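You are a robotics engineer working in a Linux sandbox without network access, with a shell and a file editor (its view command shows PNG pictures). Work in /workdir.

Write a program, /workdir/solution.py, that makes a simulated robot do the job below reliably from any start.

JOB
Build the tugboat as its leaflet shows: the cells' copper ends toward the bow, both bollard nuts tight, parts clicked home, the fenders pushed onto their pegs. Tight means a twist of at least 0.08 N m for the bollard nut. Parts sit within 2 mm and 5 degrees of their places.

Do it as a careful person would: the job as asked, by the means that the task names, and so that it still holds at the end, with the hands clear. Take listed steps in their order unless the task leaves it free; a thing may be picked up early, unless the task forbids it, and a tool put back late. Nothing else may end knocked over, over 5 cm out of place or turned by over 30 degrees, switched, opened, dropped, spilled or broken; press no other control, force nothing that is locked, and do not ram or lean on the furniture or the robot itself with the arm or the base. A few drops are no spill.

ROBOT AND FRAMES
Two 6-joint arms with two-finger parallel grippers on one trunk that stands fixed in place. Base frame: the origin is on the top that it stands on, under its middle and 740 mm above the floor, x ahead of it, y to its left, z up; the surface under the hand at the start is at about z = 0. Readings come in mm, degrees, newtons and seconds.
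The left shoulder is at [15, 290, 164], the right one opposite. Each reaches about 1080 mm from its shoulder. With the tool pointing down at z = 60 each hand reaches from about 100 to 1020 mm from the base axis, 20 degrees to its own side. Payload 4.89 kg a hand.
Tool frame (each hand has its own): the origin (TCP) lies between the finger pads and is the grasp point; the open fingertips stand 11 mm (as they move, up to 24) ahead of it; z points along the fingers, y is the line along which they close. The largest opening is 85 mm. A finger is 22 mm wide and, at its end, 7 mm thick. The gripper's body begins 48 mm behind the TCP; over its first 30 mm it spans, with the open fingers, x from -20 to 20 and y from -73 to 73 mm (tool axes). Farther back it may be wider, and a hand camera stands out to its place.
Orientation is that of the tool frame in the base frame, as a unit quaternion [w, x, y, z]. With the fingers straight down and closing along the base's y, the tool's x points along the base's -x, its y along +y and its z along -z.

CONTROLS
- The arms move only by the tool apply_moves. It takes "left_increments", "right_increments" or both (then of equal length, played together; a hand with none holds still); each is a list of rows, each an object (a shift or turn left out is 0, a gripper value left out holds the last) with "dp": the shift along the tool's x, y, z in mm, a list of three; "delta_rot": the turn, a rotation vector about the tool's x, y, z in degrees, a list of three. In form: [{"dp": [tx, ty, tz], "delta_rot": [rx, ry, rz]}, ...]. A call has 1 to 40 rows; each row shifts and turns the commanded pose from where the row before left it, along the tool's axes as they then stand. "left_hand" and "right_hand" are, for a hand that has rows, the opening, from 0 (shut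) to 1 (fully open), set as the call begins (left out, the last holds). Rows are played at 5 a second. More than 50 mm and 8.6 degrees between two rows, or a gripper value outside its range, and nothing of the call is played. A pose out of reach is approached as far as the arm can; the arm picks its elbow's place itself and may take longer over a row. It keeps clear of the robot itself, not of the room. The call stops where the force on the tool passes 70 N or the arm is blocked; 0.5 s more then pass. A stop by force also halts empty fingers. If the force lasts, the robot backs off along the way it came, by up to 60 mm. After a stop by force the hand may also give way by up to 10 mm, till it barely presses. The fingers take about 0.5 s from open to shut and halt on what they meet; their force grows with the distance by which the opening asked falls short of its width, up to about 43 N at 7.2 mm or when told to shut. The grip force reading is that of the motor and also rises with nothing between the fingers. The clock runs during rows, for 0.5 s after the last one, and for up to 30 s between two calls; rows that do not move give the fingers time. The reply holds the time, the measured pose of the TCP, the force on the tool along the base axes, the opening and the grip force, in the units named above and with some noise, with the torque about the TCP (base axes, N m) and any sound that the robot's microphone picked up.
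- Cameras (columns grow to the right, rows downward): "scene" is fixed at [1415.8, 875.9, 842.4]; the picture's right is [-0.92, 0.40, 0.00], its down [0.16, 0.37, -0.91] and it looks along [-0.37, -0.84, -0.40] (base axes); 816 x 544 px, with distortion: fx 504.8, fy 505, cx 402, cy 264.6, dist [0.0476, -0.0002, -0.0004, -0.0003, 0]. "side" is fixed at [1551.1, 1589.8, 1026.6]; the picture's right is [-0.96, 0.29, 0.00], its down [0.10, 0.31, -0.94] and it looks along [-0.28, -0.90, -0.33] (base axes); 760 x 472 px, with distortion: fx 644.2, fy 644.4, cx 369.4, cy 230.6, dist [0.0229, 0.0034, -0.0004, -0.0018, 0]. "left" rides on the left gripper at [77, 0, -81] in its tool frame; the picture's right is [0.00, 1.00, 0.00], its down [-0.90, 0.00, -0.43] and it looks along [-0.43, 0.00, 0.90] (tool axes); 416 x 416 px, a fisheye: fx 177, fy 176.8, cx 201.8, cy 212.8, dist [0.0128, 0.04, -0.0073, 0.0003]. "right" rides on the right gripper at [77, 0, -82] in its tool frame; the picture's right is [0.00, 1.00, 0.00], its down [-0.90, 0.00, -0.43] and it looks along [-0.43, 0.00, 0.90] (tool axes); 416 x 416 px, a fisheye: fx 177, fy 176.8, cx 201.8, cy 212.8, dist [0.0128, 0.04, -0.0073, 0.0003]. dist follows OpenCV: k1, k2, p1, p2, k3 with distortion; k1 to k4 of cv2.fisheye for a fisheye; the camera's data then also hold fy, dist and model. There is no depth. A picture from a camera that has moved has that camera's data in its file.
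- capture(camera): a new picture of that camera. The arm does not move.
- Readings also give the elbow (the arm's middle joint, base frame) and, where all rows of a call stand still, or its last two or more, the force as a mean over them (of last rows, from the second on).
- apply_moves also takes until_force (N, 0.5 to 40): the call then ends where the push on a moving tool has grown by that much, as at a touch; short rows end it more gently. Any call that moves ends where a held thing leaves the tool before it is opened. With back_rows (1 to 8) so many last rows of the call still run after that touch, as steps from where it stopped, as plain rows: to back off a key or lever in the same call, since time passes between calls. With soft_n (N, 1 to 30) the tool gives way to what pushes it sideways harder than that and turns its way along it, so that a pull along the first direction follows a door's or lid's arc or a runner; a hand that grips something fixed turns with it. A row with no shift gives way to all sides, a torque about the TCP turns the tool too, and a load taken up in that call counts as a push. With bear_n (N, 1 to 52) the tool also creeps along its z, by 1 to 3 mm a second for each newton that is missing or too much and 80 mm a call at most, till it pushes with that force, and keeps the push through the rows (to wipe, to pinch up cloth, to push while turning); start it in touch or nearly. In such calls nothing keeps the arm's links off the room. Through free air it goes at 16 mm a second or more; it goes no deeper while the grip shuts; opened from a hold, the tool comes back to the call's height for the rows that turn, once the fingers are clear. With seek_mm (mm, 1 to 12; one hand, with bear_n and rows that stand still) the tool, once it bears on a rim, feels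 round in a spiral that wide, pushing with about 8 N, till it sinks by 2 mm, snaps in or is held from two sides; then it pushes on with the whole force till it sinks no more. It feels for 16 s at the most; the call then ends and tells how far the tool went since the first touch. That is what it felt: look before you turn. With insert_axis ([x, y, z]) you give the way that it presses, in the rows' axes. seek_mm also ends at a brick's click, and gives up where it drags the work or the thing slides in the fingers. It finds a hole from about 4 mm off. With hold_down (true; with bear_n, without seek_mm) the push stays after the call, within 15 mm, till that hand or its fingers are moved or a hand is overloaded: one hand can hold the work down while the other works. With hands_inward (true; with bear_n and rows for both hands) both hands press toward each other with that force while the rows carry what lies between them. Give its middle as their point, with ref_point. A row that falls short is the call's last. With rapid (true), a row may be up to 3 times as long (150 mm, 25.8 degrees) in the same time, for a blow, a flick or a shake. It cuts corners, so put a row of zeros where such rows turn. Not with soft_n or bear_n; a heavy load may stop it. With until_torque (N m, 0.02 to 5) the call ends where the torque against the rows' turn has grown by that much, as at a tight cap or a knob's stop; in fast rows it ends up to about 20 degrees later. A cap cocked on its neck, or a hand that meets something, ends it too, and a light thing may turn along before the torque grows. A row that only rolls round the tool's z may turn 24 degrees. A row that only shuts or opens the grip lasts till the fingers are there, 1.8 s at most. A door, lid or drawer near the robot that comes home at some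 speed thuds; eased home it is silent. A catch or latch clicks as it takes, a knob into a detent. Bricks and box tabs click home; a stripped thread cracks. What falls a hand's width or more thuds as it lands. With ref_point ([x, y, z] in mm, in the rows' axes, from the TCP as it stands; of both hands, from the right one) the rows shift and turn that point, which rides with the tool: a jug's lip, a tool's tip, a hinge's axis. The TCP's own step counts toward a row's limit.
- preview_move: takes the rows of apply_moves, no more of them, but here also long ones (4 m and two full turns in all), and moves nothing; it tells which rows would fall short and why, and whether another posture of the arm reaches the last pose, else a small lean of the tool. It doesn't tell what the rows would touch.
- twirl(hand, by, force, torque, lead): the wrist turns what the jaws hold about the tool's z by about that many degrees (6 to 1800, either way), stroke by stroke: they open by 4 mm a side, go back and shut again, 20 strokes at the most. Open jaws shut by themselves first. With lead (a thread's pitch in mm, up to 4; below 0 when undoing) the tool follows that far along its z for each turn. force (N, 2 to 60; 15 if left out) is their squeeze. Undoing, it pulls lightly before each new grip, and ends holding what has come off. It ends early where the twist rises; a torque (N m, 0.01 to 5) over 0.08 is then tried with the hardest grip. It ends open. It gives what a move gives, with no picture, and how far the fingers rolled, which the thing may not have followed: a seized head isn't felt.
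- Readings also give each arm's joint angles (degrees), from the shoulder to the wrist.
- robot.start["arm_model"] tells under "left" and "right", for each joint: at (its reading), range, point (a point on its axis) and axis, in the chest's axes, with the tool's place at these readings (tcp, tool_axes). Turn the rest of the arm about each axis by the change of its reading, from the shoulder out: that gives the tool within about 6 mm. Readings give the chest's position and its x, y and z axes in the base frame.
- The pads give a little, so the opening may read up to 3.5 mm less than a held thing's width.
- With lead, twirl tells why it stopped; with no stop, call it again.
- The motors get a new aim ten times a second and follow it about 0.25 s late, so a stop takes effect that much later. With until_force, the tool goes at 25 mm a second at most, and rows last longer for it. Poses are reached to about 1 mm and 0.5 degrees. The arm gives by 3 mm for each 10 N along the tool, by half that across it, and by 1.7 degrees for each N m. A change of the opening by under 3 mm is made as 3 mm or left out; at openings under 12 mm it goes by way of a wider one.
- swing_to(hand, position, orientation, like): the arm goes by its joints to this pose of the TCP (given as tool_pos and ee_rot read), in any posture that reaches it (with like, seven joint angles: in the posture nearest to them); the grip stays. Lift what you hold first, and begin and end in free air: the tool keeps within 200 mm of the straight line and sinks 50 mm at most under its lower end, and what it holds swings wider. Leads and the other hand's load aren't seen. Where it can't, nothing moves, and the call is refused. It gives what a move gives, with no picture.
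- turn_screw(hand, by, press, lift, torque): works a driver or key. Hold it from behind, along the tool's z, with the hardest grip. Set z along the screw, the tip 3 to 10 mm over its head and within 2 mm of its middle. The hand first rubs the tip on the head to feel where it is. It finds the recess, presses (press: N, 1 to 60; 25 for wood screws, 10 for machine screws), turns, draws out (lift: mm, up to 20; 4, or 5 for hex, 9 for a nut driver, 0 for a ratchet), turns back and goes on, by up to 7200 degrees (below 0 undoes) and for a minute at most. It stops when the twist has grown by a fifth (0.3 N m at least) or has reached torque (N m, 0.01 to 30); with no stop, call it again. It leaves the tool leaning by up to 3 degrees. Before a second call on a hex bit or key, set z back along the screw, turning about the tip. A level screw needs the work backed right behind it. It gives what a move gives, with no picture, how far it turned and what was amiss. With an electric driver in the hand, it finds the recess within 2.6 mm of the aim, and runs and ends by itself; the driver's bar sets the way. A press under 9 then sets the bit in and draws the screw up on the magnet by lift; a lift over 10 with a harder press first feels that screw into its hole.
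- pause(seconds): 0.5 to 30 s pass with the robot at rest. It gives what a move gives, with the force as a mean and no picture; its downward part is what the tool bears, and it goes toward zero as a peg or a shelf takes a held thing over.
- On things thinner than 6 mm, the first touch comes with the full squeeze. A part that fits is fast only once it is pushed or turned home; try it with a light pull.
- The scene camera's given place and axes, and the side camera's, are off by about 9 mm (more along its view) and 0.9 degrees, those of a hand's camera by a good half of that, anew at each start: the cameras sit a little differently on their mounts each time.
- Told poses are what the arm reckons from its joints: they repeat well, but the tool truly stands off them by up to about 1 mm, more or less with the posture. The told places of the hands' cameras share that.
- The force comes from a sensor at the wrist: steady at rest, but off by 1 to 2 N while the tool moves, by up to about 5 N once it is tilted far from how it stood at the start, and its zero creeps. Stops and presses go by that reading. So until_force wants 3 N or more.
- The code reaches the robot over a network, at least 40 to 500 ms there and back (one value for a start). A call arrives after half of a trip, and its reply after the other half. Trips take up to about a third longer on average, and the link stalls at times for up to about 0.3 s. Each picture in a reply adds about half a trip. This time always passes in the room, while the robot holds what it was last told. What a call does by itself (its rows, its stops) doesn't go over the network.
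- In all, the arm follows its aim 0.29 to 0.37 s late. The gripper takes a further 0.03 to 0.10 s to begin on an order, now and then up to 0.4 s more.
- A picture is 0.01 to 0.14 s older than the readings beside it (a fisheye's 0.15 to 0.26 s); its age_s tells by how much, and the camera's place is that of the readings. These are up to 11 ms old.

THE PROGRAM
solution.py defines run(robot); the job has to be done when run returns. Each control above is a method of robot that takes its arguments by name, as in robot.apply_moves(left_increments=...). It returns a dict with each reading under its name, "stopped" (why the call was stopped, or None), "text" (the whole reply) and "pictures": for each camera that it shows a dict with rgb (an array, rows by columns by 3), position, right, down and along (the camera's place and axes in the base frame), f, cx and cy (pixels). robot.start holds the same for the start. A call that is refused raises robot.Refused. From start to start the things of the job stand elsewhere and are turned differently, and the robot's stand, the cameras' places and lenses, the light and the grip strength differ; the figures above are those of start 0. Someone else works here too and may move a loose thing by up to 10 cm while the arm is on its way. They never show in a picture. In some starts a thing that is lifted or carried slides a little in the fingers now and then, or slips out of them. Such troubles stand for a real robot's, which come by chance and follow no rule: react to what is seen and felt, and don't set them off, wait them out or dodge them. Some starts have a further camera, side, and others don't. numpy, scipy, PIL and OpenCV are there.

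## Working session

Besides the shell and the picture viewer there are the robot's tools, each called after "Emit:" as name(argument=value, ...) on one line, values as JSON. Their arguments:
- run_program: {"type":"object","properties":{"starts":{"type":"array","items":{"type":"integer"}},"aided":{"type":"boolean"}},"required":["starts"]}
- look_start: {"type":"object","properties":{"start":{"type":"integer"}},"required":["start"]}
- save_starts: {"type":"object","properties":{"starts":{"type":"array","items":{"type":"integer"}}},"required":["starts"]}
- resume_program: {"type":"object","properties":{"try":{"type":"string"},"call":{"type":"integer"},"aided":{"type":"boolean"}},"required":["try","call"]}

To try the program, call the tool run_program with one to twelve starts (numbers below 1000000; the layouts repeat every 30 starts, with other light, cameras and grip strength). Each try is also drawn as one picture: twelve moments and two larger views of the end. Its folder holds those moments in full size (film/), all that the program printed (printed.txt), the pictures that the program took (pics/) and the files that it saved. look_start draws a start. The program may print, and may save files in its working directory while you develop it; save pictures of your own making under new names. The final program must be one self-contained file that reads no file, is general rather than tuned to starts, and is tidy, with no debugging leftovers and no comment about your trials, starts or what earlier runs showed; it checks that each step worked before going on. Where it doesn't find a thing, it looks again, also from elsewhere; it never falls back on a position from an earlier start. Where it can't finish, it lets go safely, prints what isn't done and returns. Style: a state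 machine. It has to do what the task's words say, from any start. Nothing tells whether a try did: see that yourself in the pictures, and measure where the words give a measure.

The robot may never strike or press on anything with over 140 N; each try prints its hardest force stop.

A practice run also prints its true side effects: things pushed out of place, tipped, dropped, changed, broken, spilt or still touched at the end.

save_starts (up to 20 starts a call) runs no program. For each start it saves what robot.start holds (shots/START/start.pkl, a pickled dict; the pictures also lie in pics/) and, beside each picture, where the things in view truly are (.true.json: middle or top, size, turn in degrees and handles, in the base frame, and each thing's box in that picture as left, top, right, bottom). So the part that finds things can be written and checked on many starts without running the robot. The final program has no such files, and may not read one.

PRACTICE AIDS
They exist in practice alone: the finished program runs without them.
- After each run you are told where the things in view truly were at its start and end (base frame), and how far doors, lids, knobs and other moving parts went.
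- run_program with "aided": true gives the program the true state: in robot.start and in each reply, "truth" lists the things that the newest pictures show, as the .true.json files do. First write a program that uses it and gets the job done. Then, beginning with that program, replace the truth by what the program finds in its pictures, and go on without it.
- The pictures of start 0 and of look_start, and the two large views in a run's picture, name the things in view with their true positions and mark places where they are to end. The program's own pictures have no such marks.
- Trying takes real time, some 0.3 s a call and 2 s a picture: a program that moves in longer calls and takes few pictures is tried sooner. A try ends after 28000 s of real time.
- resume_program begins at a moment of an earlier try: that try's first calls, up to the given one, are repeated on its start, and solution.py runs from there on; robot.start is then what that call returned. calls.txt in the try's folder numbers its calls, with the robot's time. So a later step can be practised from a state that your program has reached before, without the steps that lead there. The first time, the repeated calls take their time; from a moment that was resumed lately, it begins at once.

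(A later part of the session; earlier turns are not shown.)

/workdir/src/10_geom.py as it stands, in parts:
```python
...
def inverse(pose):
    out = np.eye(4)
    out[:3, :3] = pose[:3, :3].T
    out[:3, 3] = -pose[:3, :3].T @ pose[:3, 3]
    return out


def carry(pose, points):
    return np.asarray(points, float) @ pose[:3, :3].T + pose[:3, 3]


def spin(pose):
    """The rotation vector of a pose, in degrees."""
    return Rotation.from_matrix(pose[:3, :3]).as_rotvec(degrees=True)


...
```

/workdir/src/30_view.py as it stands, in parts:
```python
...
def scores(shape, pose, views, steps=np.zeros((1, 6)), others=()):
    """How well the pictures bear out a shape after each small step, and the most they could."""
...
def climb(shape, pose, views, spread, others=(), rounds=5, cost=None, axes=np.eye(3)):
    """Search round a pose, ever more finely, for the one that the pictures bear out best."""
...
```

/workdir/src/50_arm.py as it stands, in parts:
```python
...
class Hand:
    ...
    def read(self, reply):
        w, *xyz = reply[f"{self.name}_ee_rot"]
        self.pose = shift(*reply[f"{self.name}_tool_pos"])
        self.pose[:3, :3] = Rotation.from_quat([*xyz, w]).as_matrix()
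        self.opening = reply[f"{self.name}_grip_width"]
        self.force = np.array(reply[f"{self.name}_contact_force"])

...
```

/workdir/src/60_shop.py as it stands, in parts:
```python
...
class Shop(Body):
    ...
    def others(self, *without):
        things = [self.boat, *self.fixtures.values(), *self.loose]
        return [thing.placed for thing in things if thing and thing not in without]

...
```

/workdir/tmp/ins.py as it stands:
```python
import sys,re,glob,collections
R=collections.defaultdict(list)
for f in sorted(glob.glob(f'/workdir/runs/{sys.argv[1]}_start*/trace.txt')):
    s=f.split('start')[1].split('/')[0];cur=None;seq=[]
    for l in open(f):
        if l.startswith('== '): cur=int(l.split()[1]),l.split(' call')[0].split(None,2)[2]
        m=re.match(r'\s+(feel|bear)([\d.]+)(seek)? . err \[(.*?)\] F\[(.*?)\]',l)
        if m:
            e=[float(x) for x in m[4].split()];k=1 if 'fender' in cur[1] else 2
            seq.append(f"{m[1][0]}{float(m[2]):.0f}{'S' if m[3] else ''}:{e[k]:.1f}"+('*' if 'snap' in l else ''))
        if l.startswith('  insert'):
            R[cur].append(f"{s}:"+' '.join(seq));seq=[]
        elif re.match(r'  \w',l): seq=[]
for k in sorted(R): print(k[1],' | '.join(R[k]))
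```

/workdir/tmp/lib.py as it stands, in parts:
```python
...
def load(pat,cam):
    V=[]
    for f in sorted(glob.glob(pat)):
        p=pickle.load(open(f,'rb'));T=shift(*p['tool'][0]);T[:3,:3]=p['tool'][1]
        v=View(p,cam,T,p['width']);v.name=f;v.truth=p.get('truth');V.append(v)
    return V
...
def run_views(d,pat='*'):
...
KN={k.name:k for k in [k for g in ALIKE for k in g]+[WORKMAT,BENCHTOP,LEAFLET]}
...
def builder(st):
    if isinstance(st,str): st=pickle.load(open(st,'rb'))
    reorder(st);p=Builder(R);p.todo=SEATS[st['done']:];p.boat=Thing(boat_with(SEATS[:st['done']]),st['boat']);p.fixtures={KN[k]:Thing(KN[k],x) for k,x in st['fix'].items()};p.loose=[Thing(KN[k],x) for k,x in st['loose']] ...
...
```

```bash
cd /workdir && export OMP_NUM_THREADS=1 OPENBLAS_NUM_THREADS=1; cat > tmp/t13.py <<'E'
exec(open('tmp/lib.py').read())
want=sys.argv[1]
for d in sorted(glob.glob('runs/02[125]_start*')):
    d=d[5:];fs=sorted(glob.glob(f'runs/{d}/v*.pkl'));prev=None
    for i,f in enumerate(fs):
        if 'pick' in f and i+1<len(fs) and 'align' in fs[i+1]:
            st=pickle.load(open(f,'rb'))['state']
            if not st['load'] or st['load'][0]!=want: continue
            vs=[run_views(d,os.path.basename(g)[1:4]+'*')[0] for g in fs[i:i+3] if g is f or 'align' in g]
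            k=KN[want];L=st['load'][1];out=f'{d} {vs[0].name[1:6]} '
            for v in vs:
                p=builder(v.state);o=p.others();P=v.tool@L;ax=v.tool[:3,:3]
                Q=climb(k.shape,P,[v],(0.7,0.7,0.7,0,0,0),o,3) if v is vs[0] else climb(k.shape,P,[v],(0.3,0,3,0,4,0),o,axes=ax)
                (a,m),(b,_)=(scores(k.shape,x,[v],others=o) for x in (P,Q))
                off=(carry(Q,k.shape.middle)-carry(P,k.shape.middle))@ax
                t=[t for t in v.truth or [] if t['name'].endswith(want)]
                tr=(min(t,key=lambda t:np.linalg.norm(t['centre']-carry(P,k.shape.middle)))['centre']-carry(P,k.shape.middle))@ax if t else np.zeros(3)*np.nan
                out+=f'| {a[0]/m:5.2f}>{b[0]/m:4.2f} x{off[0]:4.1f} z{off[2]:4.1f} r{spin(inverse(v.tool)@Q@inverse(L))[1]:3.0f} T{tr[0]:4.1f} {tr[2]:4.1f}'
            print(out,flush=True)
E
timeout 560 python tmp/t13.py fender
```

```text
021_start1 209_r |  0.50>0.60 x 0.3 z 0.9 r  0 T-1.1  0.8|  0.39>0.65 x-0.2 z-1.2 r-13 T-1.4  1.2|  0.63>0.70 x-1.3 z 0.7 r -4 T-1.0  0.7
021_start1 218_r |  0.60>0.64 x-1.1 z 1.1 r -0 T 0.4  0.2|  0.50>0.64 x-0.6 z 1.0 r-11 T-0.2  0.2|  0.66>0.76 x-1.1 z 0.6 r -4 T-0.0  0.0
021_start1 227_r |  0.55>0.62 x 0.4 z 1.8 r -0 T-0.9  0.8|  0.42>0.52 x-0.5 z-0.3 r-10 T-0.8  1.2|  0.65>0.70 x-0.8 z 0.6 r -3 T-0.0  1.1
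021_start1 236_r |  0.57>0.60 x-0.1 z 1.0 r -0 T 1.2 -0.1|  0.48>0.63 x-1.1 z 1.9 r-10 T 0.5 -0.1|  0.65>0.78 x-0.8 z 1.5 r -4 T 1.7  0.4
021_start1 245_r |  0.64>0.70 x-0.7 z 1.8 r -0 T-0.6  0.4|  0.40>0.45 x-0.0 z-0.0 r -7 T-0.1  0.6|  0.65>0.69 x-0.3 z-0.0 r -4 T 0.0 -0.1
021_start1 258_r |  0.53>0.56 x 0.2 z-0.5 r -0 T 0.0 -1.0|  0.59>0.71 x 0.3 z-2.0 r  4 T-0.1 -0.5|  0.49>0.56 x 0.3 z-1.6 r  2 T-0.0 -0.6
021_start13 225_r |  0.53>0.61 x 0.9 z 0.8 r -0 T 0.8  0.3|  0.59>0.72 x-0.8 z 1.3 r -5 T 0.5  0.6|  0.64>0.78 x-0.5 z 1.9 r -6 T 0.7  0.6
021_start13 234_r |  0.51>0.54 x 0.8 z 1.5 r  0 T 1.0  0.3|  0.49>0.66 x-0.4 z 2.6 r -8 T 1.1  0.4|  0.51>0.75 x-0.3 z 3.1 r -4 T 0.8  0.8
021_start13 243_r |  0.59>0.70 x-0.7 z 1.7 r  0 T 1.0  0.2|  0.54>0.64 x-1.0 z 1.5 r -4 T 0.7  0.8|  0.57>0.69 x-0.8 z 0.8 r -5 T 0.6  0.3
021_start13 252_r |  0.63>0.64 x 1.2 z-0.1 r  0 T 0.1  0.2|  0.47>0.55 x-0.4 z 0.9 r -8 T 0.4  0.4|  0.63>0.72 x-1.0 z 0.8 r -2 T-0.0  0.5
021_start21 240_r |  0.47>0.54 x 0.6 z 1.3 r -0 T 0.2  0.3|  0.52>0.68 x-0.4 z 2.1 r -3 T 0.5  1.2|  0.54>0.73 x-0.4 z 2.0 r -3 T 1.1  1.3
021_start21 250_r |  0.46>0.51 x 0.1 z 0.2 r -0 T-0.7  0.2|  0.43>0.53 x-0.5 z 0.8 r-10 T-0.2  0.6|  0.63>0.77 x-0.4 z 3.2 r-14 T-0.7  0.6
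021_start21 259_r |  0.70>0.71 x-0.3 z 0.5 r  0 T 0.4  0.2|  0.55>0.67 x-0.5 z 1.9 r -2 T-0.1  0.8|  0.28>0.38 x-0.2 z 1.4 r -1 T 0.4  0.1
021_start7 234_r |  0.55>0.58 x-0.3 z 1.0 r  0 T 0.6  0.1|  0.69>0.71 x-0.9 z 2.1 r -2 T-0.4  2.3|  0.72>0.76 x-0.1 z 0.7 r  0 T-0.3  2.2
021_start7 243_r |  0.52>0.58 x-1.0 z 0.7 r -0 T-0.6  0.0|  0.41>0.62 x-0.5 z 0.4 r-13 T-0.5  0.1|  0.51>0.69 x-0.3 z-0.1 r -8 T-0.4  0.0
021_start7 252_r |  0.66>0.72 x-0.4 z-0.7 r  0 T 0.2  0.2|  0.74>0.85 x-1.2 z 0.7 r -0 T-0.4 -1.1|  0.83>0.83 x-0.3 z 1.4 r -1 T-0.2 -0.8
021_start7 261_r |  0.61>0.64 x-0.6 z 1.8 r -0 T 0.3 -0.1|  0.37>0.50 x-0.3 z-1.9 r  7 T-0.2 -0.2|  0.78>0.78 x 0.2 z-1.2 r -3 T-0.7  0.4
021_start9 246_r |  0.54>0.61 x-0.1 z 0.6 r -0 T 0.7 -0.0|  0.57>0.67 x-0.1 z 0.4 r -4 T 0.7  0.0|  0.71>0.79 x-0.4 z 0.9 r -6 T 0.6 -0.2
021_start9 255_r |  0.50>0.55 x-0.2 z 1.1 r -0 T 0.4  0.4|  0.52>0.56 x-1.0 z 0.6 r -2 T 0.3  0.4|  0.56>0.68 x-0.0 z 1.5 r -0 T-0.1  0.5
021_start9 264_r |  0.65>0.68 x 0.4 z 1.7 r  0 T-0.7  0.5|  0.26>0.35 x-0.7 z 1.8 r -5 T-0.2  0.8|  0.58>0.69 x-0.9 z 1.7 r -3 T-0.1  1.1
021_start9 275_r |  0.60>0.70 x 0.3 z 1.1 r -0 T-0.5  0.0|  0.30>0.38 x-0.0 z 1.8 r-22 T-0.1 -0.3|  0.66>0.71 x-0.1 z 0.1 r -5 T-0.5 -0.3
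022_start32 224_r |  0.73>0.76 x-0.6 z 0.7 r  0 T-0.0  0.1|  0.48>0.63 x-0.8 z-0.1 r -7 T-0.9 -0.0|  0.62>0.71 x-0.8 z 0.7 r -4 T-0.4  0.6
022_start32 233_r |  0.29>0.68 x 0.1 z 2.3 r  0 T 1.0  0.7|  0.42>0.65 x-0.8 z 3.0 r -5 T 0.5  1.1|  0.42>0.69 x-0.2 z 3.0 r -1 T 0.6  0.8
022_start32 242_r |  0.68>0.68 x-0.4 z 1.8 r  0 T-0.2  0.1|  0.42>0.49 x-0.2 z 0.9 r-10 T-0.2  0.3|  0.61>0.66 x-0.1 z 0.2 r -5 T-0.2  0.2
022_start32 251_r |  0.56>0.58 x-0.7 z 0.6 r  0 T-0.3  0.7|  0.32>0.45 x-0.3 z 1.6 r -9 T-0.4  0.9|  0.66>0.74 x-0.8 z 1.3 r -3 T-0.8  1.6
022_start34 227_r |  0.48>0.50 x 0.6 z 1.1 r -0 T 0.5 -0.1|  0.53>0.60 x-0.0 z 0.0 r -3 T 0.8  0.4|  0.55>0.66 x-0.6 z 1.5 r -2 T-0.0  0.2
022_start34 236_r |  0.50>0.52 x-1.6 z 1.8 r -0 T-0.1 -0.1|  0.40>0.54 x-0.2 z 0.9 r-11 T 0.4  0.8|  0.57>0.60 x-0.2 z 0.8 r -2 T-0.6 -0.0
022_start34 245_r |  0.68>0.73 x 0.1 z 0.6 r  0 T 0.2 -0.1|  0.81>0.83 x-0.2 z 0.6 r -4 T 0.4 -0.1|  0.54>0.70 x-0.5 z 2.6 r  1 T-0.0  0.5
022_start34 254_r |  0.73>0.75 x-0.0 z 0.8 r -0 T 0.2  0.0|  0.50>0.54 x-0.4 z 0.4 r -3 T-0.3 -0.1|  0.57>0.64 x 0.1 z 1.1 r  3 T 0.0  0.0
022_start38 202_r |  0.51>0.55 x 1.0 z 0.2 r -0 T 0.2  0.1|  0.51>0.66 x-1.1 z 0.5 r -7 T-0.5  0.3|  0.63>0.74 x-0.8 z 0.8 r -3 T-0.6  0.6
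022_start38 211_r |  0.64>0.73 x-1.4 z 1.0 r -0 T-0.0  0.2|  0.44>0.53 x-1.0 z 1.0 r -8 T-0.5  0.3|  0.59>0.65 x-0.6 z 1.0 r -1 T-0.1  0.3
022_start38 220_r |  0.54>0.52 x 1.4 z 0.5 r  0 T-0.7  0.4|  0.44>0.50 x-0.5 z 1.6 r -7 T-0.2  0.5|  0.63>0.68 x 0.6 z-0.7 r -5 T 0.1  0.5
022_start38 229_r |  0.61>0.68 x-1.3 z 1.1 r -0 T-0.3  0.4|  0.38>0.45 x 0.0 z 0.2 r -6 T-0.4  0.7|  0.65>0.68 x-0.5 z 0.0 r -3 T-1.0  0.5
022_start41 221_r |  0.50>0.54 x-0.6 z 0.6 r -0 T-1.3  0.3|  0.57>0.70 x-0.2 z 0.5 r -5 T 0.8 -0.1|  0.69>0.81 x-0.4 z 0.9 r -4 T 0.7  0.5
022_start41 230_r |  0.50>0.54 x-0.9 z 1.6 r -0 T-0.2  0.6|  0.52>0.62 x-0.1 z 1.9 r -5 T 0.9  0.3|  0.62>0.78 x-0.4 z 2.0 r -5 T 1.2 -0.2
022_start41 239_r |  0.73>0.76 x 0.0 z 0.4 r  0 T-0.9  0.7|  0.84>0.84 x-1.0 z 1.5 r -4 T 0.3  0.7|  0.53>0.68 x 0.3 z 1.4 r  1 T 0.3  1.3
022_start41 248_r |  0.62>0.72 x-1.8 z 1.4 r  0 T-0.3  0.1|  0.35>0.51 x-0.1 z 1.1 r -7 T-0.9  0.5|  0.59>0.71 x 0.1 z 0.1 r -6 T-0.1  0.5
022_start47 216_r |  0.39>0.53 x-2.2 z 2.0 r -0 T 0.4  0.3|  0.52>0.63 x-0.1 z 0.1 r -7 T 0.1  1.3|  0.59>0.69 x-0.9 z 1.4 r -2 T-0.0  0.5
022_start47 226_r |  0.56>0.72 x-1.0 z-0.1 r  0 T 0.1 -0.5|  0.70>0.75 x-1.1 z 0.7 r  0 T 0.4 -0.5|  0.66>0.75 x-1.3 z 0.4 r -1 T 0.2 -0.7
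022_start47 235_r |  0.38>0.45 x-0.1 z 1.1 r -0 T 0.7  0.6|  0.44>0.53 x 0.0 z 0.0 r -6 T 1.0  1.0|  0.64>0.69 x-0.0 z 0.6 r -4 T 1.2  0.3
022_start47 244_r |  0.71>0.72 x-0.9 z 0.9 r  0 T-0.3  0.5|  0.30>0.40 x-0.6 z-0.1 r -1 T-1.2  1.0|  0.77>0.83 x-0.5 z 0.1 r  1 T-0.9  0.3
022_start49 239_r |  0.65>0.71 x-2.1 z 1.7 r -0 T 0.7  0.2|  0.51>0.63 x-0.7 z 0.8 r -5 T-0.2  0.5|  0.67>0.74 x-0.6 z 1.0 r -4 T-0.1  0.5
022_start49 248_r |  0.59>0.64 x-0.4 z 1.0 r  0 T 0.5  0.3|  0.71>0.70 x 0.0 z-0.1 r -3 T 0.2  0.3|  0.72>0.80 x-0.6 z 1.3 r -2 T-0.2  0.8
022_start49 257_r |  0.51>0.54 x-0.8 z 0.8 r -0 T-0.3  0.1|  0.46>0.58 x 0.0 z 2.6 r-21 T-0.8  0.5|  0.69>0.74 x-1.6 z 1.2 r -2 T-0.6 -0.3
022_start49 266_r |  0.65>0.71 x-1.6 z 1.1 r  0 T-0.4  0.7|  0.45>0.58 x-0.3 z 0.9 r-11 T 0.1  1.2|  0.69>0.75 x-0.0 z 0.2 r -6 T-0.6  1.2
025_start40 221_r |  0.52>0.57 x 0.7 z 1.3 r  0 T 0.4 -0.1|  0.35>0.63 x-1.0 z-0.1 r -9 T-1.1  0.9
025_start40 227_l |  0.57>0.61 x-0.1 z 1.0 r  0 T-0.9  0.2|  0.51>0.59 x-0.3 z 0.5 r -7 T-0.9  0.2|  0.67>0.76 x-0.3 z 0.0 r -5 T-0.3  0.8
025_start40 236_r |  0.47>0.52 x 1.8 z 0.3 r -0 T 0.5  0.1|  0.45>0.58 x-0.7 z 0.0 r -7 T-1.1  0.8
025_start40 242_r |  0.54>0.60 x-0.5 z 1.1 r  0 T-0.5  0.1|  0.53>0.70 x-0.4 z 0.9 r-10 T 0.0  0.6|  0.67>0.80 x-1.0 z 1.4 r -4 T 0.2  0.7
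025_start40 251_r |  0.59>0.67 x-0.2 z 1.2 r  0 T 0.0  0.5|  0.17>0.31 x-0.4 z 0.2 r -5 T 0.2  1.2|  0.47>0.51 x-0.3 z 0.0 r -4 T-0.5  0.4
025_start40 260_r |  0.66>0.67 x-0.1 z 0.8 r -0 T 0.2  0.2|  0.27>0.39 x-0.2 z 0.1 r -8 T-0.4  0.9|  0.51>0.61 x-0.3 z-0.3 r -6 T 0.4  0.5
025_start42 208_r |  0.45>0.51 x-1.4 z 1.3 r -0 T 0.9  0.2|  0.54>0.64 x-0.2 z 0.9 r -5 T-0.5  1.1|  0.64>0.67 x-0.1 z 1.4 r -5 T 0.3  1.1
025_start42 217_r |  0.35>0.46 x-2.3 z 0.6 r  0 T 0.1  0.4|  0.52>0.63 x-0.1 z 0.1 r -5 T-0.9  1.0|  0.65>0.73 x-0.8 z 1.3 r -2 T-1.2  1.1
025_start42 226_r |  0.65>0.70 x 0.3 z 0.2 r  0 T 0.0  0.3|  0.79>0.83 x-0.6 z 1.4 r -3 T-0.0  0.6|  0.71>0.81 x-1.1 z 2.2 r -3 T-0.1  0.2
025_start42 235_r |  0.70>0.73 x-0.3 z 1.0 r -0 T 0.7  0.6|  0.49>0.68 x-0.4 z 2.2 r -3 T 0.0  0.6|  0.76>0.75 x-0.1 z 0.1 r -2 T-1.0  1.0
025_start48 199_r |  0.50>0.56 x 0.6 z 1.8 r  0 T-0.4 -0.1|  0.54>0.62 x-0.9 z 1.3 r -5 T 0.7 -0.2
025_start48 205_l |  0.55>0.65 x-0.2 z 2.4 r -0 T 0.1  0.0|  0.43>0.58 x-0.3 z 0.6 r -9 T 0.5  0.5|  0.59>0.72 x-0.6 z 1.0 r -8 T 0.1  0.4
025_start48 214_r |  0.55>0.61 x 0.5 z 1.2 r -0 T-0.9  0.5|  0.40>0.64 x-0.1 z-0.5 r-11 T-0.2  0.7|  0.57>0.66 x-0.1 z-2.5 r -2 T 0.1  0.9
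025_start48 221_r |  0.72>0.78 x-1.2 z 1.5 r -0 T 1.0 -0.1|  0.45>0.67 x-0.2 z-0.3 r-12 T 0.1  0.6|  0.58>0.65 x-0.9 z 1.4 r -3 T 0.3  0.4
025_start48 230_r |  0.54>0.81 x 1.4 z 0.6 r  0 T 1.0 -0.6|  0.77>0.84 x-0.2 z 1.3 r -1 T 1.2 -0.1|  0.72>0.81 x-0.3 z 2.1 r -0 T 1.8 -0.1
025_start48 239_r |  0.71>0.72 x-0.7 z 0.5 r -0 T-1.4  0.4|  0.40>0.52 x-0.4 z-2.9 r -7 T-0.2  1.2|  0.69>0.72 x-0.4 z 0.1 r  6 T-0.6  0.7
025_start50 209_r |  0.48>0.50 x-1.7 z 1.4 r -0 T-0.3  0.4|  0.54>0.67 x-0.6 z 0.2 r -4 T-0.5  0.8|  0.65>0.75 x-0.9 z 0.7 r -3 T-0.7  0.0
025_start50 218_r |  0.64>0.68 x-0.3 z 0.4 r -0 T-0.3  0.5|  0.40>0.57 x-0.4 z 0.0 r -8 T-0.8  0.8|  0.55>0.66 x-0.7 z 0.8 r -8 T-0.1  0.8
025_start52 241_r |  0.48>0.57 x-2.3 z 1.4 r  0 T-0.7  0.7|  0.57>0.67 x-0.7 z 1.1 r -5 T-0.5  2.2|  0.63>0.69 x-0.4 z 1.0 r -4 T-1.2  2.3
025_start53 238_r |  0.48>0.55 x 1.6 z 0.9 r  0 T 0.1  0.5|  0.51>0.65 x-0.2 z-1.0 r-10 T-0.0  0.2
025_start53 244_l |  0.61>0.69 x-0.3 z 1.1 r -0 T-0.2  0.1|  0.45>0.61 x-0.7 z-1.1 r -6 T-0.5  1.0|  0.60>0.72 x-0.6 z-0.0 r -6 T-0.3  0.9
025_start53 253_r |  0.46>0.51 x 1.8 z 0.2 r -0 T 0.1  0.7|  0.41>0.61 x 0.0 z-0.6 r-14 T-0.6  1.3|  0.58>0.66 x-1.2 z 1.1 r -4 T-0.0  0.6
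025_start53 262_r |  0.61>0.67 x-0.2 z 0.9 r  0 T-0.0  0.7|  0.34>0.50 x-0.2 z 0.7 r -6 T-0.1  0.9|  0.58>0.67 x-0.6 z 0.9 r -6 T-0.4  1.2
025_start53 271_r |  0.68>0.69 x-0.5 z 0.7 r  0 T-0.2  0.3|  0.62>0.81 x-0.2 z-2.0 r -2 T-1.0  0.5|  0.38>0.48 x-0.5 z-0.3 r  2 T-0.7  0.7
025_start53 278_r |  0.71>0.73 x-0.5 z 0.8 r  0 T 0.6 -0.0|  0.38>0.53 x 0.0 z 0.3 r -4 T 0.4  0.5|  0.67>0.71 x-0.4 z 0.5 r -3 T 0.6  0.2
```

```bash
cd /workdir && export OMP_NUM_THREADS=1 OPENBLAS_NUM_THREADS=1; cat > tmp/t13.py <<'E'
exec(open('tmp/lib.py').read())
N=Counter()
for d in sorted(glob.glob(sys.argv[1])):
    d=d[5:];fs=sorted(glob.glob(f'runs/{d}/v*.pkl'));prev=None
    for i,f in enumerate(fs):
        if 'pick' in f and i+1<len(fs) and 'align' in fs[i+1]:
            st=pickle.load(open(f,'rb'))['state']
            if not st['load'] or st['load'][0]=='fender': continue
            want=st['load'][0];N[want]+=1
            vs=[run_views(d,os.path.basename(g)[1:4]+'*')[0] for g in fs[i:i+3] if g is f or 'align' in g]
            k=KN[want];L=st['load'][1];out=f'{d[2:3]}_{d[9:]} {vs[0].name[1:4]} {want[:6]:6}';show=False
            for v in vs:
                p=builder(v.state);o=p.others();P=v.tool@L;ax=v.tool[:3,:3]
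                t=[t for t in v.truth or [] if t['name'].endswith(want)]
                tr=(min(t,key=lambda t:np.linalg.norm(t['centre']-carry(P,k.shape.middle)))['centre']-carry(P,k.shape.middle))@ax if t else np.zeros(3)*np.nan
                if v is vs[0]:
                    S=inverse(v.tool)@climb(k.shape,P,[v],(0.7,0.7,0.7,0,0,0),o,3);t0=tr;continue
                for P in (P,v.tool@S):
                    Q=climb(k.shape,P,[v],(0.3,0,3,0,4,0),o,axes=ax)
                    (a,m),(b,_)=(scores(k.shape,x,[v],others=o) for x in (P,Q))
                    off=(carry(Q,k.shape.middle)-carry(P,k.shape.middle))@ax
                    out+=f'| {a[0]/m:5.2f}+{(b[0]-a[0])/m:4.2f} z{off[2]:4.1f}';show|=(b[0]-a[0])/m>0.27
                out+=f' T{tr[2]-t0[2]:4.1f} |';show|=abs(tr[2]-t0[2])>1.8
            if show: print(out,flush=True)
print(N)
E
(timeout 570 python tmp/t13.py 'runs/02[12]_start*' > tmp/o1.txt &  timeout 570 python tmp/t13.py 'runs/025_start*' > tmp/o2.txt; wait); cat tmp/o1.txt tmp/o2.txt
```

```text
1_0 046 slug  | -0.09+0.22 z 5.3| -0.06+0.17 z 3.8 T 2.4 || -0.14+0.33 z 3.8| -0.09+0.26 z 2.9 T 2.5 |
1_0 067 slug  | -0.16+0.30 z 2.0| -0.24+0.26 z 3.6 T-0.1 |
1_0 073 slug  | -0.20+0.41 z 2.7| -0.15+0.36 z 2.9 T 2.8 || -0.01+0.21 z 2.2| -0.01+0.24 z 2.3 T 3.3 |
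1_0 093 cell  |  0.58+0.19 z 3.1|  0.76+0.05 z 1.1 T 0.3 ||  0.60+0.28 z 2.7|  0.75+0.15 z 1.6 T 0.7 |
1_21 080 slug  |  0.22+0.07 z 0.5|  0.16+-0.00 z 0.0 T-0.2 || -0.21+0.34 z-2.8| -0.16+0.30 z-1.1 T-0.9 |
1_6 164 winch |  0.46+0.16 z-1.2|  0.25+0.34 z-1.3 T 0.0 |
1_9 065 slug  |  0.09+0.21 z 3.4|  0.09+0.24 z 2.9 T 2.0 || -0.08+0.38 z 3.6| -0.11+0.39 z 3.6 T 2.0 |
2_32 039 slug  | -0.20+0.17 z 0.6| -0.12+0.05 z-0.1 T 0.1 ||  0.00+0.16 z 0.3| -0.07+0.32 z-2.0 T-0.1 |
2_32 050 slug  | -0.20+0.28 z 2.1| -0.14+0.10 z 0.8 T 0.6 || -0.16+0.16 z 1.3| -0.14+0.07 z 0.1 T-0.1 |
2_32 182 wheelh|  0.15+0.36 z 3.7|  0.14+0.34 z 3.4 T 3.5 |
2_38 175 stack |  0.34+0.46 z-2.8|  0.50+0.29 z-2.0 T nan ||  0.08+0.51 z-3.7|  0.17+0.41 z-2.6 T nan |
2_38 193 mast  |  0.22+0.28 z 3.6|  0.21+0.25 z 2.8 T nan ||  0.41+0.15 z 4.8|  0.39+0.17 z 5.6 T nan |
2_47 137 winch |  0.27+0.31 z-1.6|  0.28+0.36 z-2.8 T 0.5 |
2_47 175 wheelh|  0.37+0.24 z 2.3|  0.46+0.13 z 1.5 T 0.0 ||  0.03+0.36 z 2.9|  0.16+0.16 z 1.2 T 0.1 |
2_47 184 stack |  0.48+0.31 z 3.7|  0.49+0.31 z 2.8 T nan ||  0.48+0.25 z 3.1|  0.53+0.28 z 2.2 T nan |
2_49 082 slug  | -0.16+0.31 z 2.1| -0.03+0.09 z 0.1 T-0.0 ||  0.01+0.17 z 1.4|  0.00+0.11 z 0.3 T-0.1 |
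Counter({'slug': 35, 'cell': 32, 'nut': 32, 'motor': 17, 'winch': 17, 'deck': 16, 'cabin': 15, 'smokestack': 14, 'wheelhouse': 14, 'stack ring': 13, 'roof': 13, 'mast': 12})
5_40 126 winch |  0.37+0.30 z-0.2|  0.34+0.33 z-0.3 T 0.2 ||  0.45+0.24 z-1.1|  0.50+0.10 z-0.1 T 1.0 |
5_48 108 nut   |  0.38+0.24 z-1.4|  0.24+0.30 z-2.7 T 0.7 ||  0.26+0.19 z-2.0|  0.14+0.20 z-1.6 T 0.7 |
5_50 134 winch |  0.59+0.21 z-1.0|  0.57+0.30 z-1.6 T 0.2 ||  0.57+0.19 z-1.4|  0.53+0.24 z-0.0 T 1.1 |
5_50 166 wheelh|  0.16+0.39 z 4.6|  0.16+0.30 z 3.4 T 4.2 || -0.13+0.61 z 5.3| -0.10+0.52 z 5.0 T 3.8 |
5_52 044 slug  | -0.05+0.17 z 2.5|  0.01+0.07 z 2.0 T 2.6 ||  0.01+0.20 z 1.4| -0.03+0.23 z 3.0 T 2.4 |
5_52 155 cabin |  0.10+0.41 z11.0|  0.14+0.39 z10.7 T 9.4 |
Counter({'nut': 16, 'slug': 15, 'cell': 14, 'motor': 7, 'deck': 7, 'cabin': 7, 'wheelhouse': 7, 'winch': 6, 'smokestack': 6, 'stack ring': 6, 'roof': 6, 'mast': 6})
```

```bash
cd /workdir && awk '/^== 5 /,0' runs/025_start46/trace.txt | cut -c1-230 | head -48; python tmp/ins.py '02[1-5]' | grep -v fender | cut -c1-900
```

```text
== 5 deck call 341 t598
  examine>pick v100 cpu4 deck [611.1 -11.4  25.7] up [-0.0, -0.0, 1.0] dtrue [-1.1  1.4  0.3] tilt 0
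    feel6 r at [611.6 -12.   44.4] F[-0.1  0.   0.3] w60.5  
    grip 0 -> w48.1 at [611.8 -12.1  45.2] F[ 0.4 -0.7  0.2]
  pick>route v103 cpu1 r tilt 0 yaw -90 load [ 0.5  0.  19.6] ry [180.   0.   0.]
  align>insert v105 cpu3 r tilt 0 yaw -91 load [ 0.5  0.  19.6] slip 0.01/0.72 [0.1 0.  0. ] [-0. -0. -0.] boat [463.4  -6.3] 89.1 dtrue [ 1.8  0.  -0.8]
    feel4.0 r err [-0.7 -0.2 13.9] F[-0.2 -0.3 -0.2] w48.1 row 4 (right hand): TOUCH 
    bear30.0 r err [ 0.2 -0.4  7.2] F[-5.  -0.5 30.1] w48.1  
    ease r err [ 0.2 -0.3  7.3] F[-0.4  2.4  8.9] w48.1  
    ease r err [-0.  -0.2  7.5] F[0.  2.3 4.9] w48.1  
    bear50.0 r err [ 0.2 -0.6  7.2] F[-9.4 -3.8 49. ] w48.1  
    ease r err [ 0.3 -0.8  7.3] F[-0.1 -0.4 15.7] w48.1  
    ease r err [ 0.3 -0.5  7.3] F[1.1 0.8 6.7] w48.1  
    ease r err [-0.2 -0.6  7.9] F[0.6 2.  3.3] w48.1  
  insert>check v107 cpu0 
  check>judge v107 cpu1 off [-0.1 -0.2  4.7] 0.88 free [ 0.2 -0.9  7. ] ang 4 0.94 boat [463.5  -6.8] 89.0 true [ 1.6 -0.5  8. ]
    feel4.0 r at [463.7  -8.9  97.6] F[0.  0.1 1.4] w0.0 row 5 (right hand): TOUCH 
    bear50.0 r at [464.2  -8.2  97.1] F[-8.9 -3.1 50.4] w0.0  
  press>check v109 cpu0 
  check>judge v109 cpu1 off [-0.1 -0.3  5.1] 0.91 free [ 0.1 -0.9  6.9] ang 4 0.94 boat [464.2  -6.6] 89.1 true [ 1.3 -0.8  8. ]
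    feel4.0 r at [464.1  -8.   97.8] F[-0.3 -0.3  1.3] w0.0 row 5 (right hand): TOUCH 
    bear50.0 r at [464.7  -7.6  96.9] F[-8.6 -3.7 50. ] w0.0  
  press>check v111 cpu0 
  check>judge v111 cpu1 off [-0.1 -0.3  5.2] 0.91 free [ 0.1 -0.8  6.7] ang 4 0.94 boat [464.9  -6.3] 89.1 true [ 2.  -0.1  8. ]
  examine>pick v113 cpu4 deck [464.4 -25.   58.7] up [0.01, 0.0, 1.0] dtrue [ 0.6 19.   7.3] tilt 5
    feel6 r at [464.3 -23.9  83.4] F[ 0.4 -0.2  1.4] w60.1 row 4 (right hand): TOUCH 
  pick TROUBLE Trouble('the fingers met something over the deck') t723 v116
  recover>choose v117 cpu0 
== 5 deck call 413 t725
  examine>hunt v117 cpu1 deck [468.  -12.1  20.6] up [0.06, -0.06, 1.0] dtrue [-2.   6.1 45.4] tilt 5
  hunt>examine v120 cpu2 deck [466.6  -7.8  64.9] up [-0.06, 0.06, 1.0] dtrue [-0.6  1.8  1.1] tilt 5
  examine>judge v124 cpu3 deck [465.4  -8.3  60.8] up [-0.02, -0.02, 1.0] dtrue [0.6 2.3 5.2] tilt 5
== 6 bow nut call 433 t754
  examine>pick v127 cpu2 nut [633.7 222.3  17.4] up [-0.0, 0.0, 1.0] dtrue [0.3 0.7 0.6] tilt 0
    feel6 l at [634.1 221.8  38.6] F[-0.5  0.   0.3] w31.3  
    grip 0 -> w18.9 at [633.5 222.6  38. ] F[-0.6  0.4  0.5]
  pick>route v130 cpu1 l tilt 0 yaw 11 load [-0.3  0.  20.6] ry [180.   0.   0.]
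  align>insert v132 cpu1 l tilt 0 yaw 78 load [-0.3  0.  20.6] slip 0.05/0.14 [ 0.2 -0.   1. ] [-0.  -7.8  0. ] boat [463.2  -6.8] 88.4 dtrue [-0.  -0.4 -0.4]
    feel4.0 l err [-0.2  0.4  7.9] F[-1.2  0.4  0.6] w18.5 row 4 (left hand): TOUCH 
    bear5 l err [-0.1 -0.2  4.9] F[-1.6  0.9  5.6] w18.5  
  insert>start_nut v134 cpu0 
    twirl l err [-0.2 -0.9  3.6] F[-1.1  0.1  0.6] w28.3  {'fingers rolled': 450.0, 'strokes': 4}
  start_nut>tighten v134 cpu0 
    feel4.0 r at [460.6 -79.1  93.8] F[ 0.3 -0.2  2.7] w0.0 row 2 (right hand): TOUCH 
    bear10 r at [461.  -79.2  93.6] F[-2.5 -1.  11.6] w0.0  
    twirl l err [-0.2 -1.1  4.1] F[-1.  -0.1  0.6] w28.8 the twist at the wrist rose to the torque asked for {'fingers rolled': 977.0, 'strokes': 8}
  tighten>check v134 cpu0 
  check>judge v134 cpu1 off [-0.3  0.1  1.3] 0.48 free [-0.7  0.3  1.5] ang 5 0.49 boat [465.4  -7.2] 88.7 true [0.2 0.5 1.5]
forward slug 0:f4:-0.6 b30:-1.6 b50:-1.6 | 1:f4:6.5 b30:-1.0 b50:-4.6 | 13:f4:-0.5 b30:-1.9 b50:-1.9 | 21:f4:7.3 b30:-0.5 b50:-3.4 | 5:f4:-0.4 b30:-1.6 b50:-1.6 | 6:f4:7.6 b30:-1.5 b50:-1.6 | 7:f4:0.4 b30:-1.1 b50:-1.3 | 9:f4:0.3 b30:0.1 b50:-2.1 | 32:f4:6.8 b30:-1.2 b50:-1.2 | 33:f4:-0.3 b30:-1.4 b50:-1.4 | 34:f4:7.6 b30:-1.4 b50:-1.4 | 38:f4:6.5 b30:-0.5 b50:-4.2 | 41:f4:6.8 b30:-0.3 b50:-2.7 | 45:f4:-0.4 b30:-2.0 b50:-2.2 | 47:f4:7.9 b30:-0.9 b50:-1.0 | 49:f4:7.0 b30:-1.0 b50:-3.5 | 40:f4:7.7 b30:-1.1 b50:-1.1 | 42:f4:-0.2 b30:-0.5 b50:-2.9 | 44:f4:-0.7 b30:-0.9 b50:-4.4 | 46:f4:9.0 b30:0.2 b50:-0.9 | 48:f4:0.2 b30:-0.7 b50:-1.9 | 50:f4:6.8 b30:-2.1 b50:-2.1 | 52:f4:2.1 b30:1.7 b50:-1.1 | 53:f4:-0.5 b30:-1.5 b50:-1.8
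aft slug 0:f4:7.6 b30:-0.3 b50:-4.8 | 1:f4:-0.5 b30:-0.7 b50:-1.9 | 13:f4:6.3 b30:-0.8 b50:-0.9 | 21:f4:8.8 b30:-0.3 b50:-0.6 | 5:f4:-0.5 b30:-1.0 b50:-3.4 | 6:f4:6.7 b30:-1.1 b50:-1.3 | 7:f4:-0.5 b30:-1.1 b50:-1.5 | 9:f4:0.3 b30:-1.1 b50:-1.5 | 32:f4:0.3 b30:-0.6 b50:-1.7 | 33:f4:7.1 b30:-1.6 b50:-3.2 | 34:f4:7.3 b30:-1.4 b50:-1.4 | 38:f4:-0.6 b30:-1.3 b50:-3.6 | 41:f4:0.3 b30:-0.3 b50:-2.5 | 45:f4:-0.3 b30:-0.5 b50:-2.2 | 47:f4:6.2 b30:-1.1 b50:-3.6 | 49:f4:0.1 b30:-0.2 b50:-1.6 | 40:f4:7.3 b30:-0.7 b50:-1.5 | 42:f4:6.9 b30:-1.0 b50:-1.0 | 46:f4:0.1 b30:-0.9 b50:-3.1 | 48:f4:-0.0 b30:-1.4 b50:-1.3 | 50:f4:0.0 b30:-1.6 b50:-1.6 | 52:f4:7.4 b30:-0.2 b50:-2.0 | 53:f4:-0.7 b30:-0.9 b50:-2.2
port cell 0:f4:5.3 b30:-0.6* | 1:f4:4.6 b30:0.1* | 13:f4:4.5 b30:-1.6* | 21:f4:4.5 b30:-0.3* | 5:f4:4.8 b30:-1.5* | 6:f4:4.9 b30:-0.9* | 7:f4:4.1 b30:-0.8* | 9:f4:5.3 b30:-1.1* | 32:f4:3.4 b30:-1.3* | 33:f4:5.1 b30:-1.7* | 34:f4:4.9 b30:-0.6* | 38:f4:4.3 b30:-1.7* | 41:f4:4.7 b30:-1.5* | 45:f4:9.9 b30:-2.8* | 47:f4:4.1 b30:-1.0* | 49:f4:4.2 b30:-1.2* | 40:f4:4.4 b30:-1.4* | 42:f4:4.9 b30:-1.1* | 46:f4:4.6 b30:-1.1* | 48:f4:4.6 b30:-2.4* | 50:f4:4.5 b30:-0.7* | 52:f4:4.5 b30:-1.4* | 53:f4:4.1 b30:-1.1*
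starboard cell 0:f4:4.8 b30:-0.5* | 1:f4:10.5 b30:-1.7 b50:-3.1* | 13:f4:4.1 b30:-0.8* | 21:f4:4.3 b30:-1.7* | 5:f4:4.4 b30:-1.9* | 6:f4:4.6 b30:-1.4* | 7:f4:5.0 b30:-0.5* | 9:f4:5.0 b30:-0.1* | 32:f4:5.2 b30:-1.1* | 33:f4:5.3 b30:0.1* | 34:f4:3.9 b30:-1.0* | 38:f4:4.3 b30:-1.0* | 41:f4:4.6 b30:-1.6* | 45:f4:4.8 b30:-1.8* | 47:f4:4.4 b30:-1.6* | 49:f4:4.8 b30:-1.1* | 40:f4:4.5 b30:-0.0* | 42:f4:5.3 b30:-0.8* | 46:f4:5.6 b30:-2.4* | 48:f4:5.0 b30:-0.6* | 50:f4:4.5 b30:-1.3* | 52:f4:5.2 b30:-0.8* | 53:f4:4.3 b30:-1.0*
motor 0:f4:1.8 b30:0.8 b50:-3.5* | 1:f4:5.7 b30:5.2 b50:-3.6 | 1:f4:3.9 b30:1.7 b50:-3.1 | 13:f4:1.0 b30:-0.4* | 21:f4:5.1 b30:4.2 b50:-2.7 | 5:f4:4.7 b30:0.5 b50:-2.9* | 6:f4:5.0 b30:0.6 b50:-3.2* | 7:f4:3.9 b30:3.0 b50:-1.0 | 9:f4:5.2 b30:4.6 b50:-3.4 | 32:f4:4.9 b30:2.9 b30S:-0.5 b50:-3.3* | 33:f4:4.8 b30:3.4 b30S:-1.1* | 34:f4:5.2 b30:4.1 b30S:0.6 b50:-3.1* | 38:f4:1.3 b30:-0.0* | 41:f4:1.2 b30:-0.3* | 45:f4:3.6 b30:-0.4 b50:-3.1 | 47:f4:0.9 b30:-0.3* | 49:f4:4.1 b30:2.4 b50:-2.3 | 40:f4:4.0 b30:2.3 b50:-2.1* | 42:f4:4.6 b30:2.3 b50:-1.7* | 46:f4:4.8 b30:4.2 b30S:-0.5* | 48:f4:4.7 b30:3.5 b30S:-1.0* | 50:f4:4.7 b30:3.5 b30S:1.1 b50:-2.0* | 52:f4:5.1 b30:3.9 b30S:-0.8* | 53:f4:3.6 b30:2.9 b30S:-0.8*
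deck 0:f4:13.9 b30:7.2 b50:6.7 | 1:f4:-0.1 b30:-0.2 b50:-0.9 | 13:f4:12.1 b30:-1.1 b50:-1.5 | 21:f4:13.9 b30:7.3 b50:7.2 | 5:f4:-0.3 b30:-0.5 b50:-0.8 | 6:f4:0.6 b30:-0.1 b50:-0.3 | 7:f4:0.7 b30:0.0 b50:-0.6 | 9:f4:13.3 b30:-0.4 b50:-0.7 | 32:f4:0.4 b30:-0.1 b50:-0.3 | 33:f4:0.4 b30:0.3 b50:0.2 | 34:f4:13.7 b30:0.1 b50:-1.0 | 38:f4:13.0 b30:-0.1 b50:-0.0 | 41:f4:0.8 b30:0.1 b50:-0.4 | 45:f4:-0.3 b30:-0.6 b50:-0.9 | 47:f4:0.7 b30:0.3 b50:-0.0 | 49:f4:0.1 b30:-0.2 b50:-0.2 | 40:f4:0.6 b30:0.2 b50:-0.5 | 42:f4:12.9 b30:-0.0 b50:-0.4 | 46:f4:13.9 b30:7.2 b50:7.2 | 48:f4:13.0 b30:0.0 b50:-0.1 | 50:f4:0.2 b30:0.1 b50:-1.2 | 52:f4:0.3 b30:-0.2 b50:-0.8 | 53:f4:14.0 b30:0.0 b50:-0.4
bow nut 0:f4:4.5 b5:4.5 | 1:f4:4.4 b5:4.4 | 13:f4:8.3 b5:7.9 | 21:f4:9.8 b5:9.3 b8S:4.6 b5:4.6 | 5:f4:4.6 b5:4.5 | 6:f4:5.0 b5:5.0 | 7:f4:4.6 b5:4.6 | 9:f4:5.2 b5:5.2 | 32:f4:4.4 b5:4.4 | 33:f4:4.0 b5:4.0 | 34:f4:8.3 b5:8.2 b8S:4.4 | 38:f4:7.1 b5:4.1 | 41:f4:8.0 b5:5.0 | 45:f4:4.4 b5:4.4 | 47:f4:8.3 b5:7.8 b8S:3.8 | 49:f4:5.2 b5:5.2 | 40:f4:4.6 b5:4.6 | 42:f4:8.1 b5:4.7 | 46:f4:7.9 b5:4.9 | 48:f4:8.5 b5:5.0 | 50:f4:5.0 b5:5.0 | 52:f4:8.6 b5:4.6 | 53:f4:8.5 b5:8.4 b8S:4.3
stern nut 0:f4:4.7 b5:4.6 | 1:f4:4.9 b5:4.8 | 13:f4:4.4 b5:4.4 | 21:f4:4.5 b5:4.4 | 5:f4:8.2 b5:5.7 | 6:f4:8.4 b5:6.5 | 7:f4:4.9 b5:4.9 | 9:f4:5.4 b5:5.4 | 32:f4:4.7 b5:4.7 | 33:f4:7.0 b5:5.0 | 34:f4:8.5 b5:8.5 b8S:4.8 | 38:f4:8.5 b5:6.3 | 41:f4:5.4 b5:5.3 | 45:f4:8.3 b5:4.3 | 47:f4:5.9 b5:3.8 | 49:f4:7.6 b5:4.8 | 40:f4:4.3 b5:4.2 | 42:f4:8.4 b5:8.2 b8S:4.1 | 46:f4:14.0 b5:14.0 b8S:13.4 | 46:f4:13.6 b5:13.5 b8S:13.2 | 48:f4:4.2 b5:4.2 | 50:f4:4.6 b5:4.5 | 52:f4:4.5 b5:4.4 | 53:f4:4.7 b5:4.6
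winch 0:f4:5.1 b30:4.9 b50:3.3 b30S:0.4 b30:-0.6* | 1:f4:0.7 b30:0.3 b50:-0.7* | 13:f4:3.6 b30:-0.6* | 21:f4:4.1 b30:3.9 b50:3.7 b30S:-0.6 | 6:f4:3.5 b30:1.0 b50:-0.3* | 7:f4:1.3 b30:0.6 b50:-0.5* | 9:f4:4.4 b30:4.2 b50:4.0 b30S:-0.4 | 32:f4:1.3 b30:0.9 b50:-0.3* | 33:f4:4.2 b30:4.0 b30S:-0.1* | 34:f4:0.8 b30:-0.5* | 38:f4:1.3 b30:-0.1* | 41:f4:2.1 b30:1.7 b50:0.4* | 45:f4:4.0 b30:-0.1* | 47:f4:2.6 b30:-0.8* | 49:f4:1.0 b30:-0.4* | 40:f4:3.9 b30:3.8 b30S:-0.3* | 42:f4:3.6 b30:3.5 b30S:-0.3* | 48:f4:1.6 b30:0.2* | 50:f4:4.5 b30:4.4 b30S:0.3* | 52:f4:3.2 b30:-0.1* | 53:f4:3.2 b30:-0.5*
cabin 0:f4:8.4 b30:-0.5* | 1:f4:8.3 b30:-0.5* | 13:f4:8.3 b30:0.1 b50:-0.8* | 21:f4:8.3 b30:0.1 b50:-1.2* | 6:f4:8.9 b30:8.5 b50:-2.6* | 7:f4:9.1 b30:-0.2* | 9:f4:10.4 b30:0.8 b50:-0.9* | 32:f4:7.9 b30:-0.6* | 33:f4:1.1 b30:-0.6* | 34:f4:9.8 b30:-0.2* | 38:f4:1.5 b30:0.9 b50:-0.3* | 41:f4:1.0 b30:0.3 b50:-2.6* | 45:f4:1.0 b30:-0.4* | 47:f4:0.5 b30:-0.6* | 49:f4:8.4 b30:0.4 b50:-0.6* | 40:f4:1.3 b30:-0.2* | 42:f4:7.7 b30:-0.9* | 48:f4:8.7 b30:0.3 b50:-0.7* | 50:f4:9.0 b30:-0.3* | 52:f4:1.1 b30:-0.0* | 53:f4:0.9 b30:0.6 b50:-0.7*
smokestack 1:f4:7.7 b30:0.6 b50:-0.9* | 13:f4:8.1 b30:7.7 b50:5.3 | 21:f4:8.1 b30:7.1 b50:4.9 | 21:f4:7.9 b30:7.6 b50:-1.0* | 6:f4:1.4 b30:-0.0* | 7:f4:8.1 b30:1.0 b50:-0.6* | 9:f4:1.3 b30:1.0 b50:-2.0* | 32:f4:7.7 b30:-0.3* | 33:f4:8.4 b30:-0.1* | 34:f4:8.2 b30:8.2 b50:-1.4* | 38:f4:1.0 b30:0.6 b50:-1.0* | 41:f4:8.5 b30:-0.1* | 47:f4:8.3 b30:8.0 b30S:-0.5* | 49:f4:8.5 b30:8.3 b50:-1.3* | 40:f4:7.9 b30:0.9 b50:-0.6* | 42:f4:7.4 b30:0.8 b50:-1.4* | 48:f4:9.2 b30:1.0 b50:-1.0* | 50:f4:8.6 b30:7.9 b50:-0.6* | 52:f4:1.3 b30:0.9 b50:-2.8* | 53:f4:8.3 b30:-0.3 b50:-1.3*
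wheelhouse 1:f4:0.9 b30:-0.4* | 13:f4:4.6 b30:-1.1* | 21:f4:1.3 b30:-0.1* | 6:f4:4.0 b30:-0.6* | 7:f4:0.7 b30:-0.6* | 9:f4:1.5 b30:0.8 b50:-0.8* | 32:f4:4.9 b30:-0.4* | 33:f4:5.2 b30:-0.1* | 34:f4:4.3 b30:0.7 b50:-0.6* | 38:f4:4.3 b30:0.7 b50:-0.6* | 41:f4:1.2 b30:-0.2* | 47:f4:5.2 b30:4.9 b30S:0.2 b50:-1.0* | 49:f4:4.5 b30:1.0 b50:-0.1* | 40:f4:4.9 b30:0.4 b50:-0.7* | 42:f4:5.2 b30:4.6 b30S:-0.1* | 48:f4:4.0 b30:-0.7* | 50:f4:5.8 b30:5.7 b30S:1.1 b50:-0.6* | 52:f4:4.9 b30:-0.4* | 53:f4:0.8 b30:-0.6*
stack ring 1:f4:3.8 b30:-1.4* | 13:f4:4.6 b30:-0.3* | 21:f4:4.7 b30:3.4 b50:-5.8 | 6:f4:5.0 b30:-0.3* | 7:f4:3.6 b30:-0.5* | 9:f4:5.5 b30:-0.9* | 32:f4:1.8 b30:-0.9* | 33:f4:4.1 b30:-0.0* | 34:f4:5.4 b30:-0.8* | 38:f4:1.3 b30:-0.2* | 41:f4:4.4 b30:-2.9* | 47:f4:5.6 b30:1.9 b50:-10.6* | 49:f4:5.1 b30:-0.7* | 40:f4:4.4 b30:-2.3* | 42:f4:4.8 b30:3.7 b50:-9.7* | 48:f4:4.4 b30:-0.1* | 50:f4:4.3 b30:2.9 | 52:f4:1.4 b30:0.0* | 53:f4:1.0 b30:-0.6*
roof 1:f4:0.9 b30:0.2 b50:-0.5* | 13:f4:1.5 b30:-0.6* | 21:f4:3.8 b30:3.7 b50:3.3 b30S:1.0 b30:0.4 b50:-0.5* | 6:f4:1.1 b30:-0.1* | 7:f4:2.9 b30:1.0 b50:0.0* | 9:f4:1.4 b30:-0.1* | 32:f4:2.2 b30:0.4 b50:-0.9* | 33:f4:3.2 b30:-0.1* | 34:f4:3.2 b30:0.1* | 38:f4:2.4 b30:1.1 b50:-0.0* | 41:f4:3.6 b30:0.1* | 47:f4:2.7 b30:-0.3* | 49:f4:2.0 b30:0.3* | 40:f4:1.7 b30:-0.4* | 42:f4:3.9 b30:3.6 b30S:0.3* | 48:f4:4.1 b30:0.1* | 50:f4:2.9 b30:0.0* | 52:f4:2.7 b30:-0.2* | 53:f4:1.9 b30:-0.0*
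mast 1:f4:6.5 b30:-0.3* | 13:f4:7.0 b30:-0.2* | 21:f4:6.2 b30:-0.8* | 6:f4:7.6 b30:6.7 b50:-0.9 | 7:f4:0.4* | 9:f4:7.1 b30:-0.5* | 32:f4:1.2 b30:-0.8* | 34:f4:7.0 b30:0.0* | 38:f4:0.7 b30:-1.4* | 41:f4:8.1 b30:6.4 b50:-6.0* | 47:f4:9.1 b30:8.4 b30S:0.1* | 49:f4:7.6 b30:0.1* | 40:f4:2.0 b30:-0.1* | 42:f4:8.4 b30:-0.0* | 48:f4:6.9 b30:-0.0* | 50:f4:7.0 b30:-0.4* | 52:f4:2.4 b30:0.5* | 53:f4:7.3 b30:-0.3*
```

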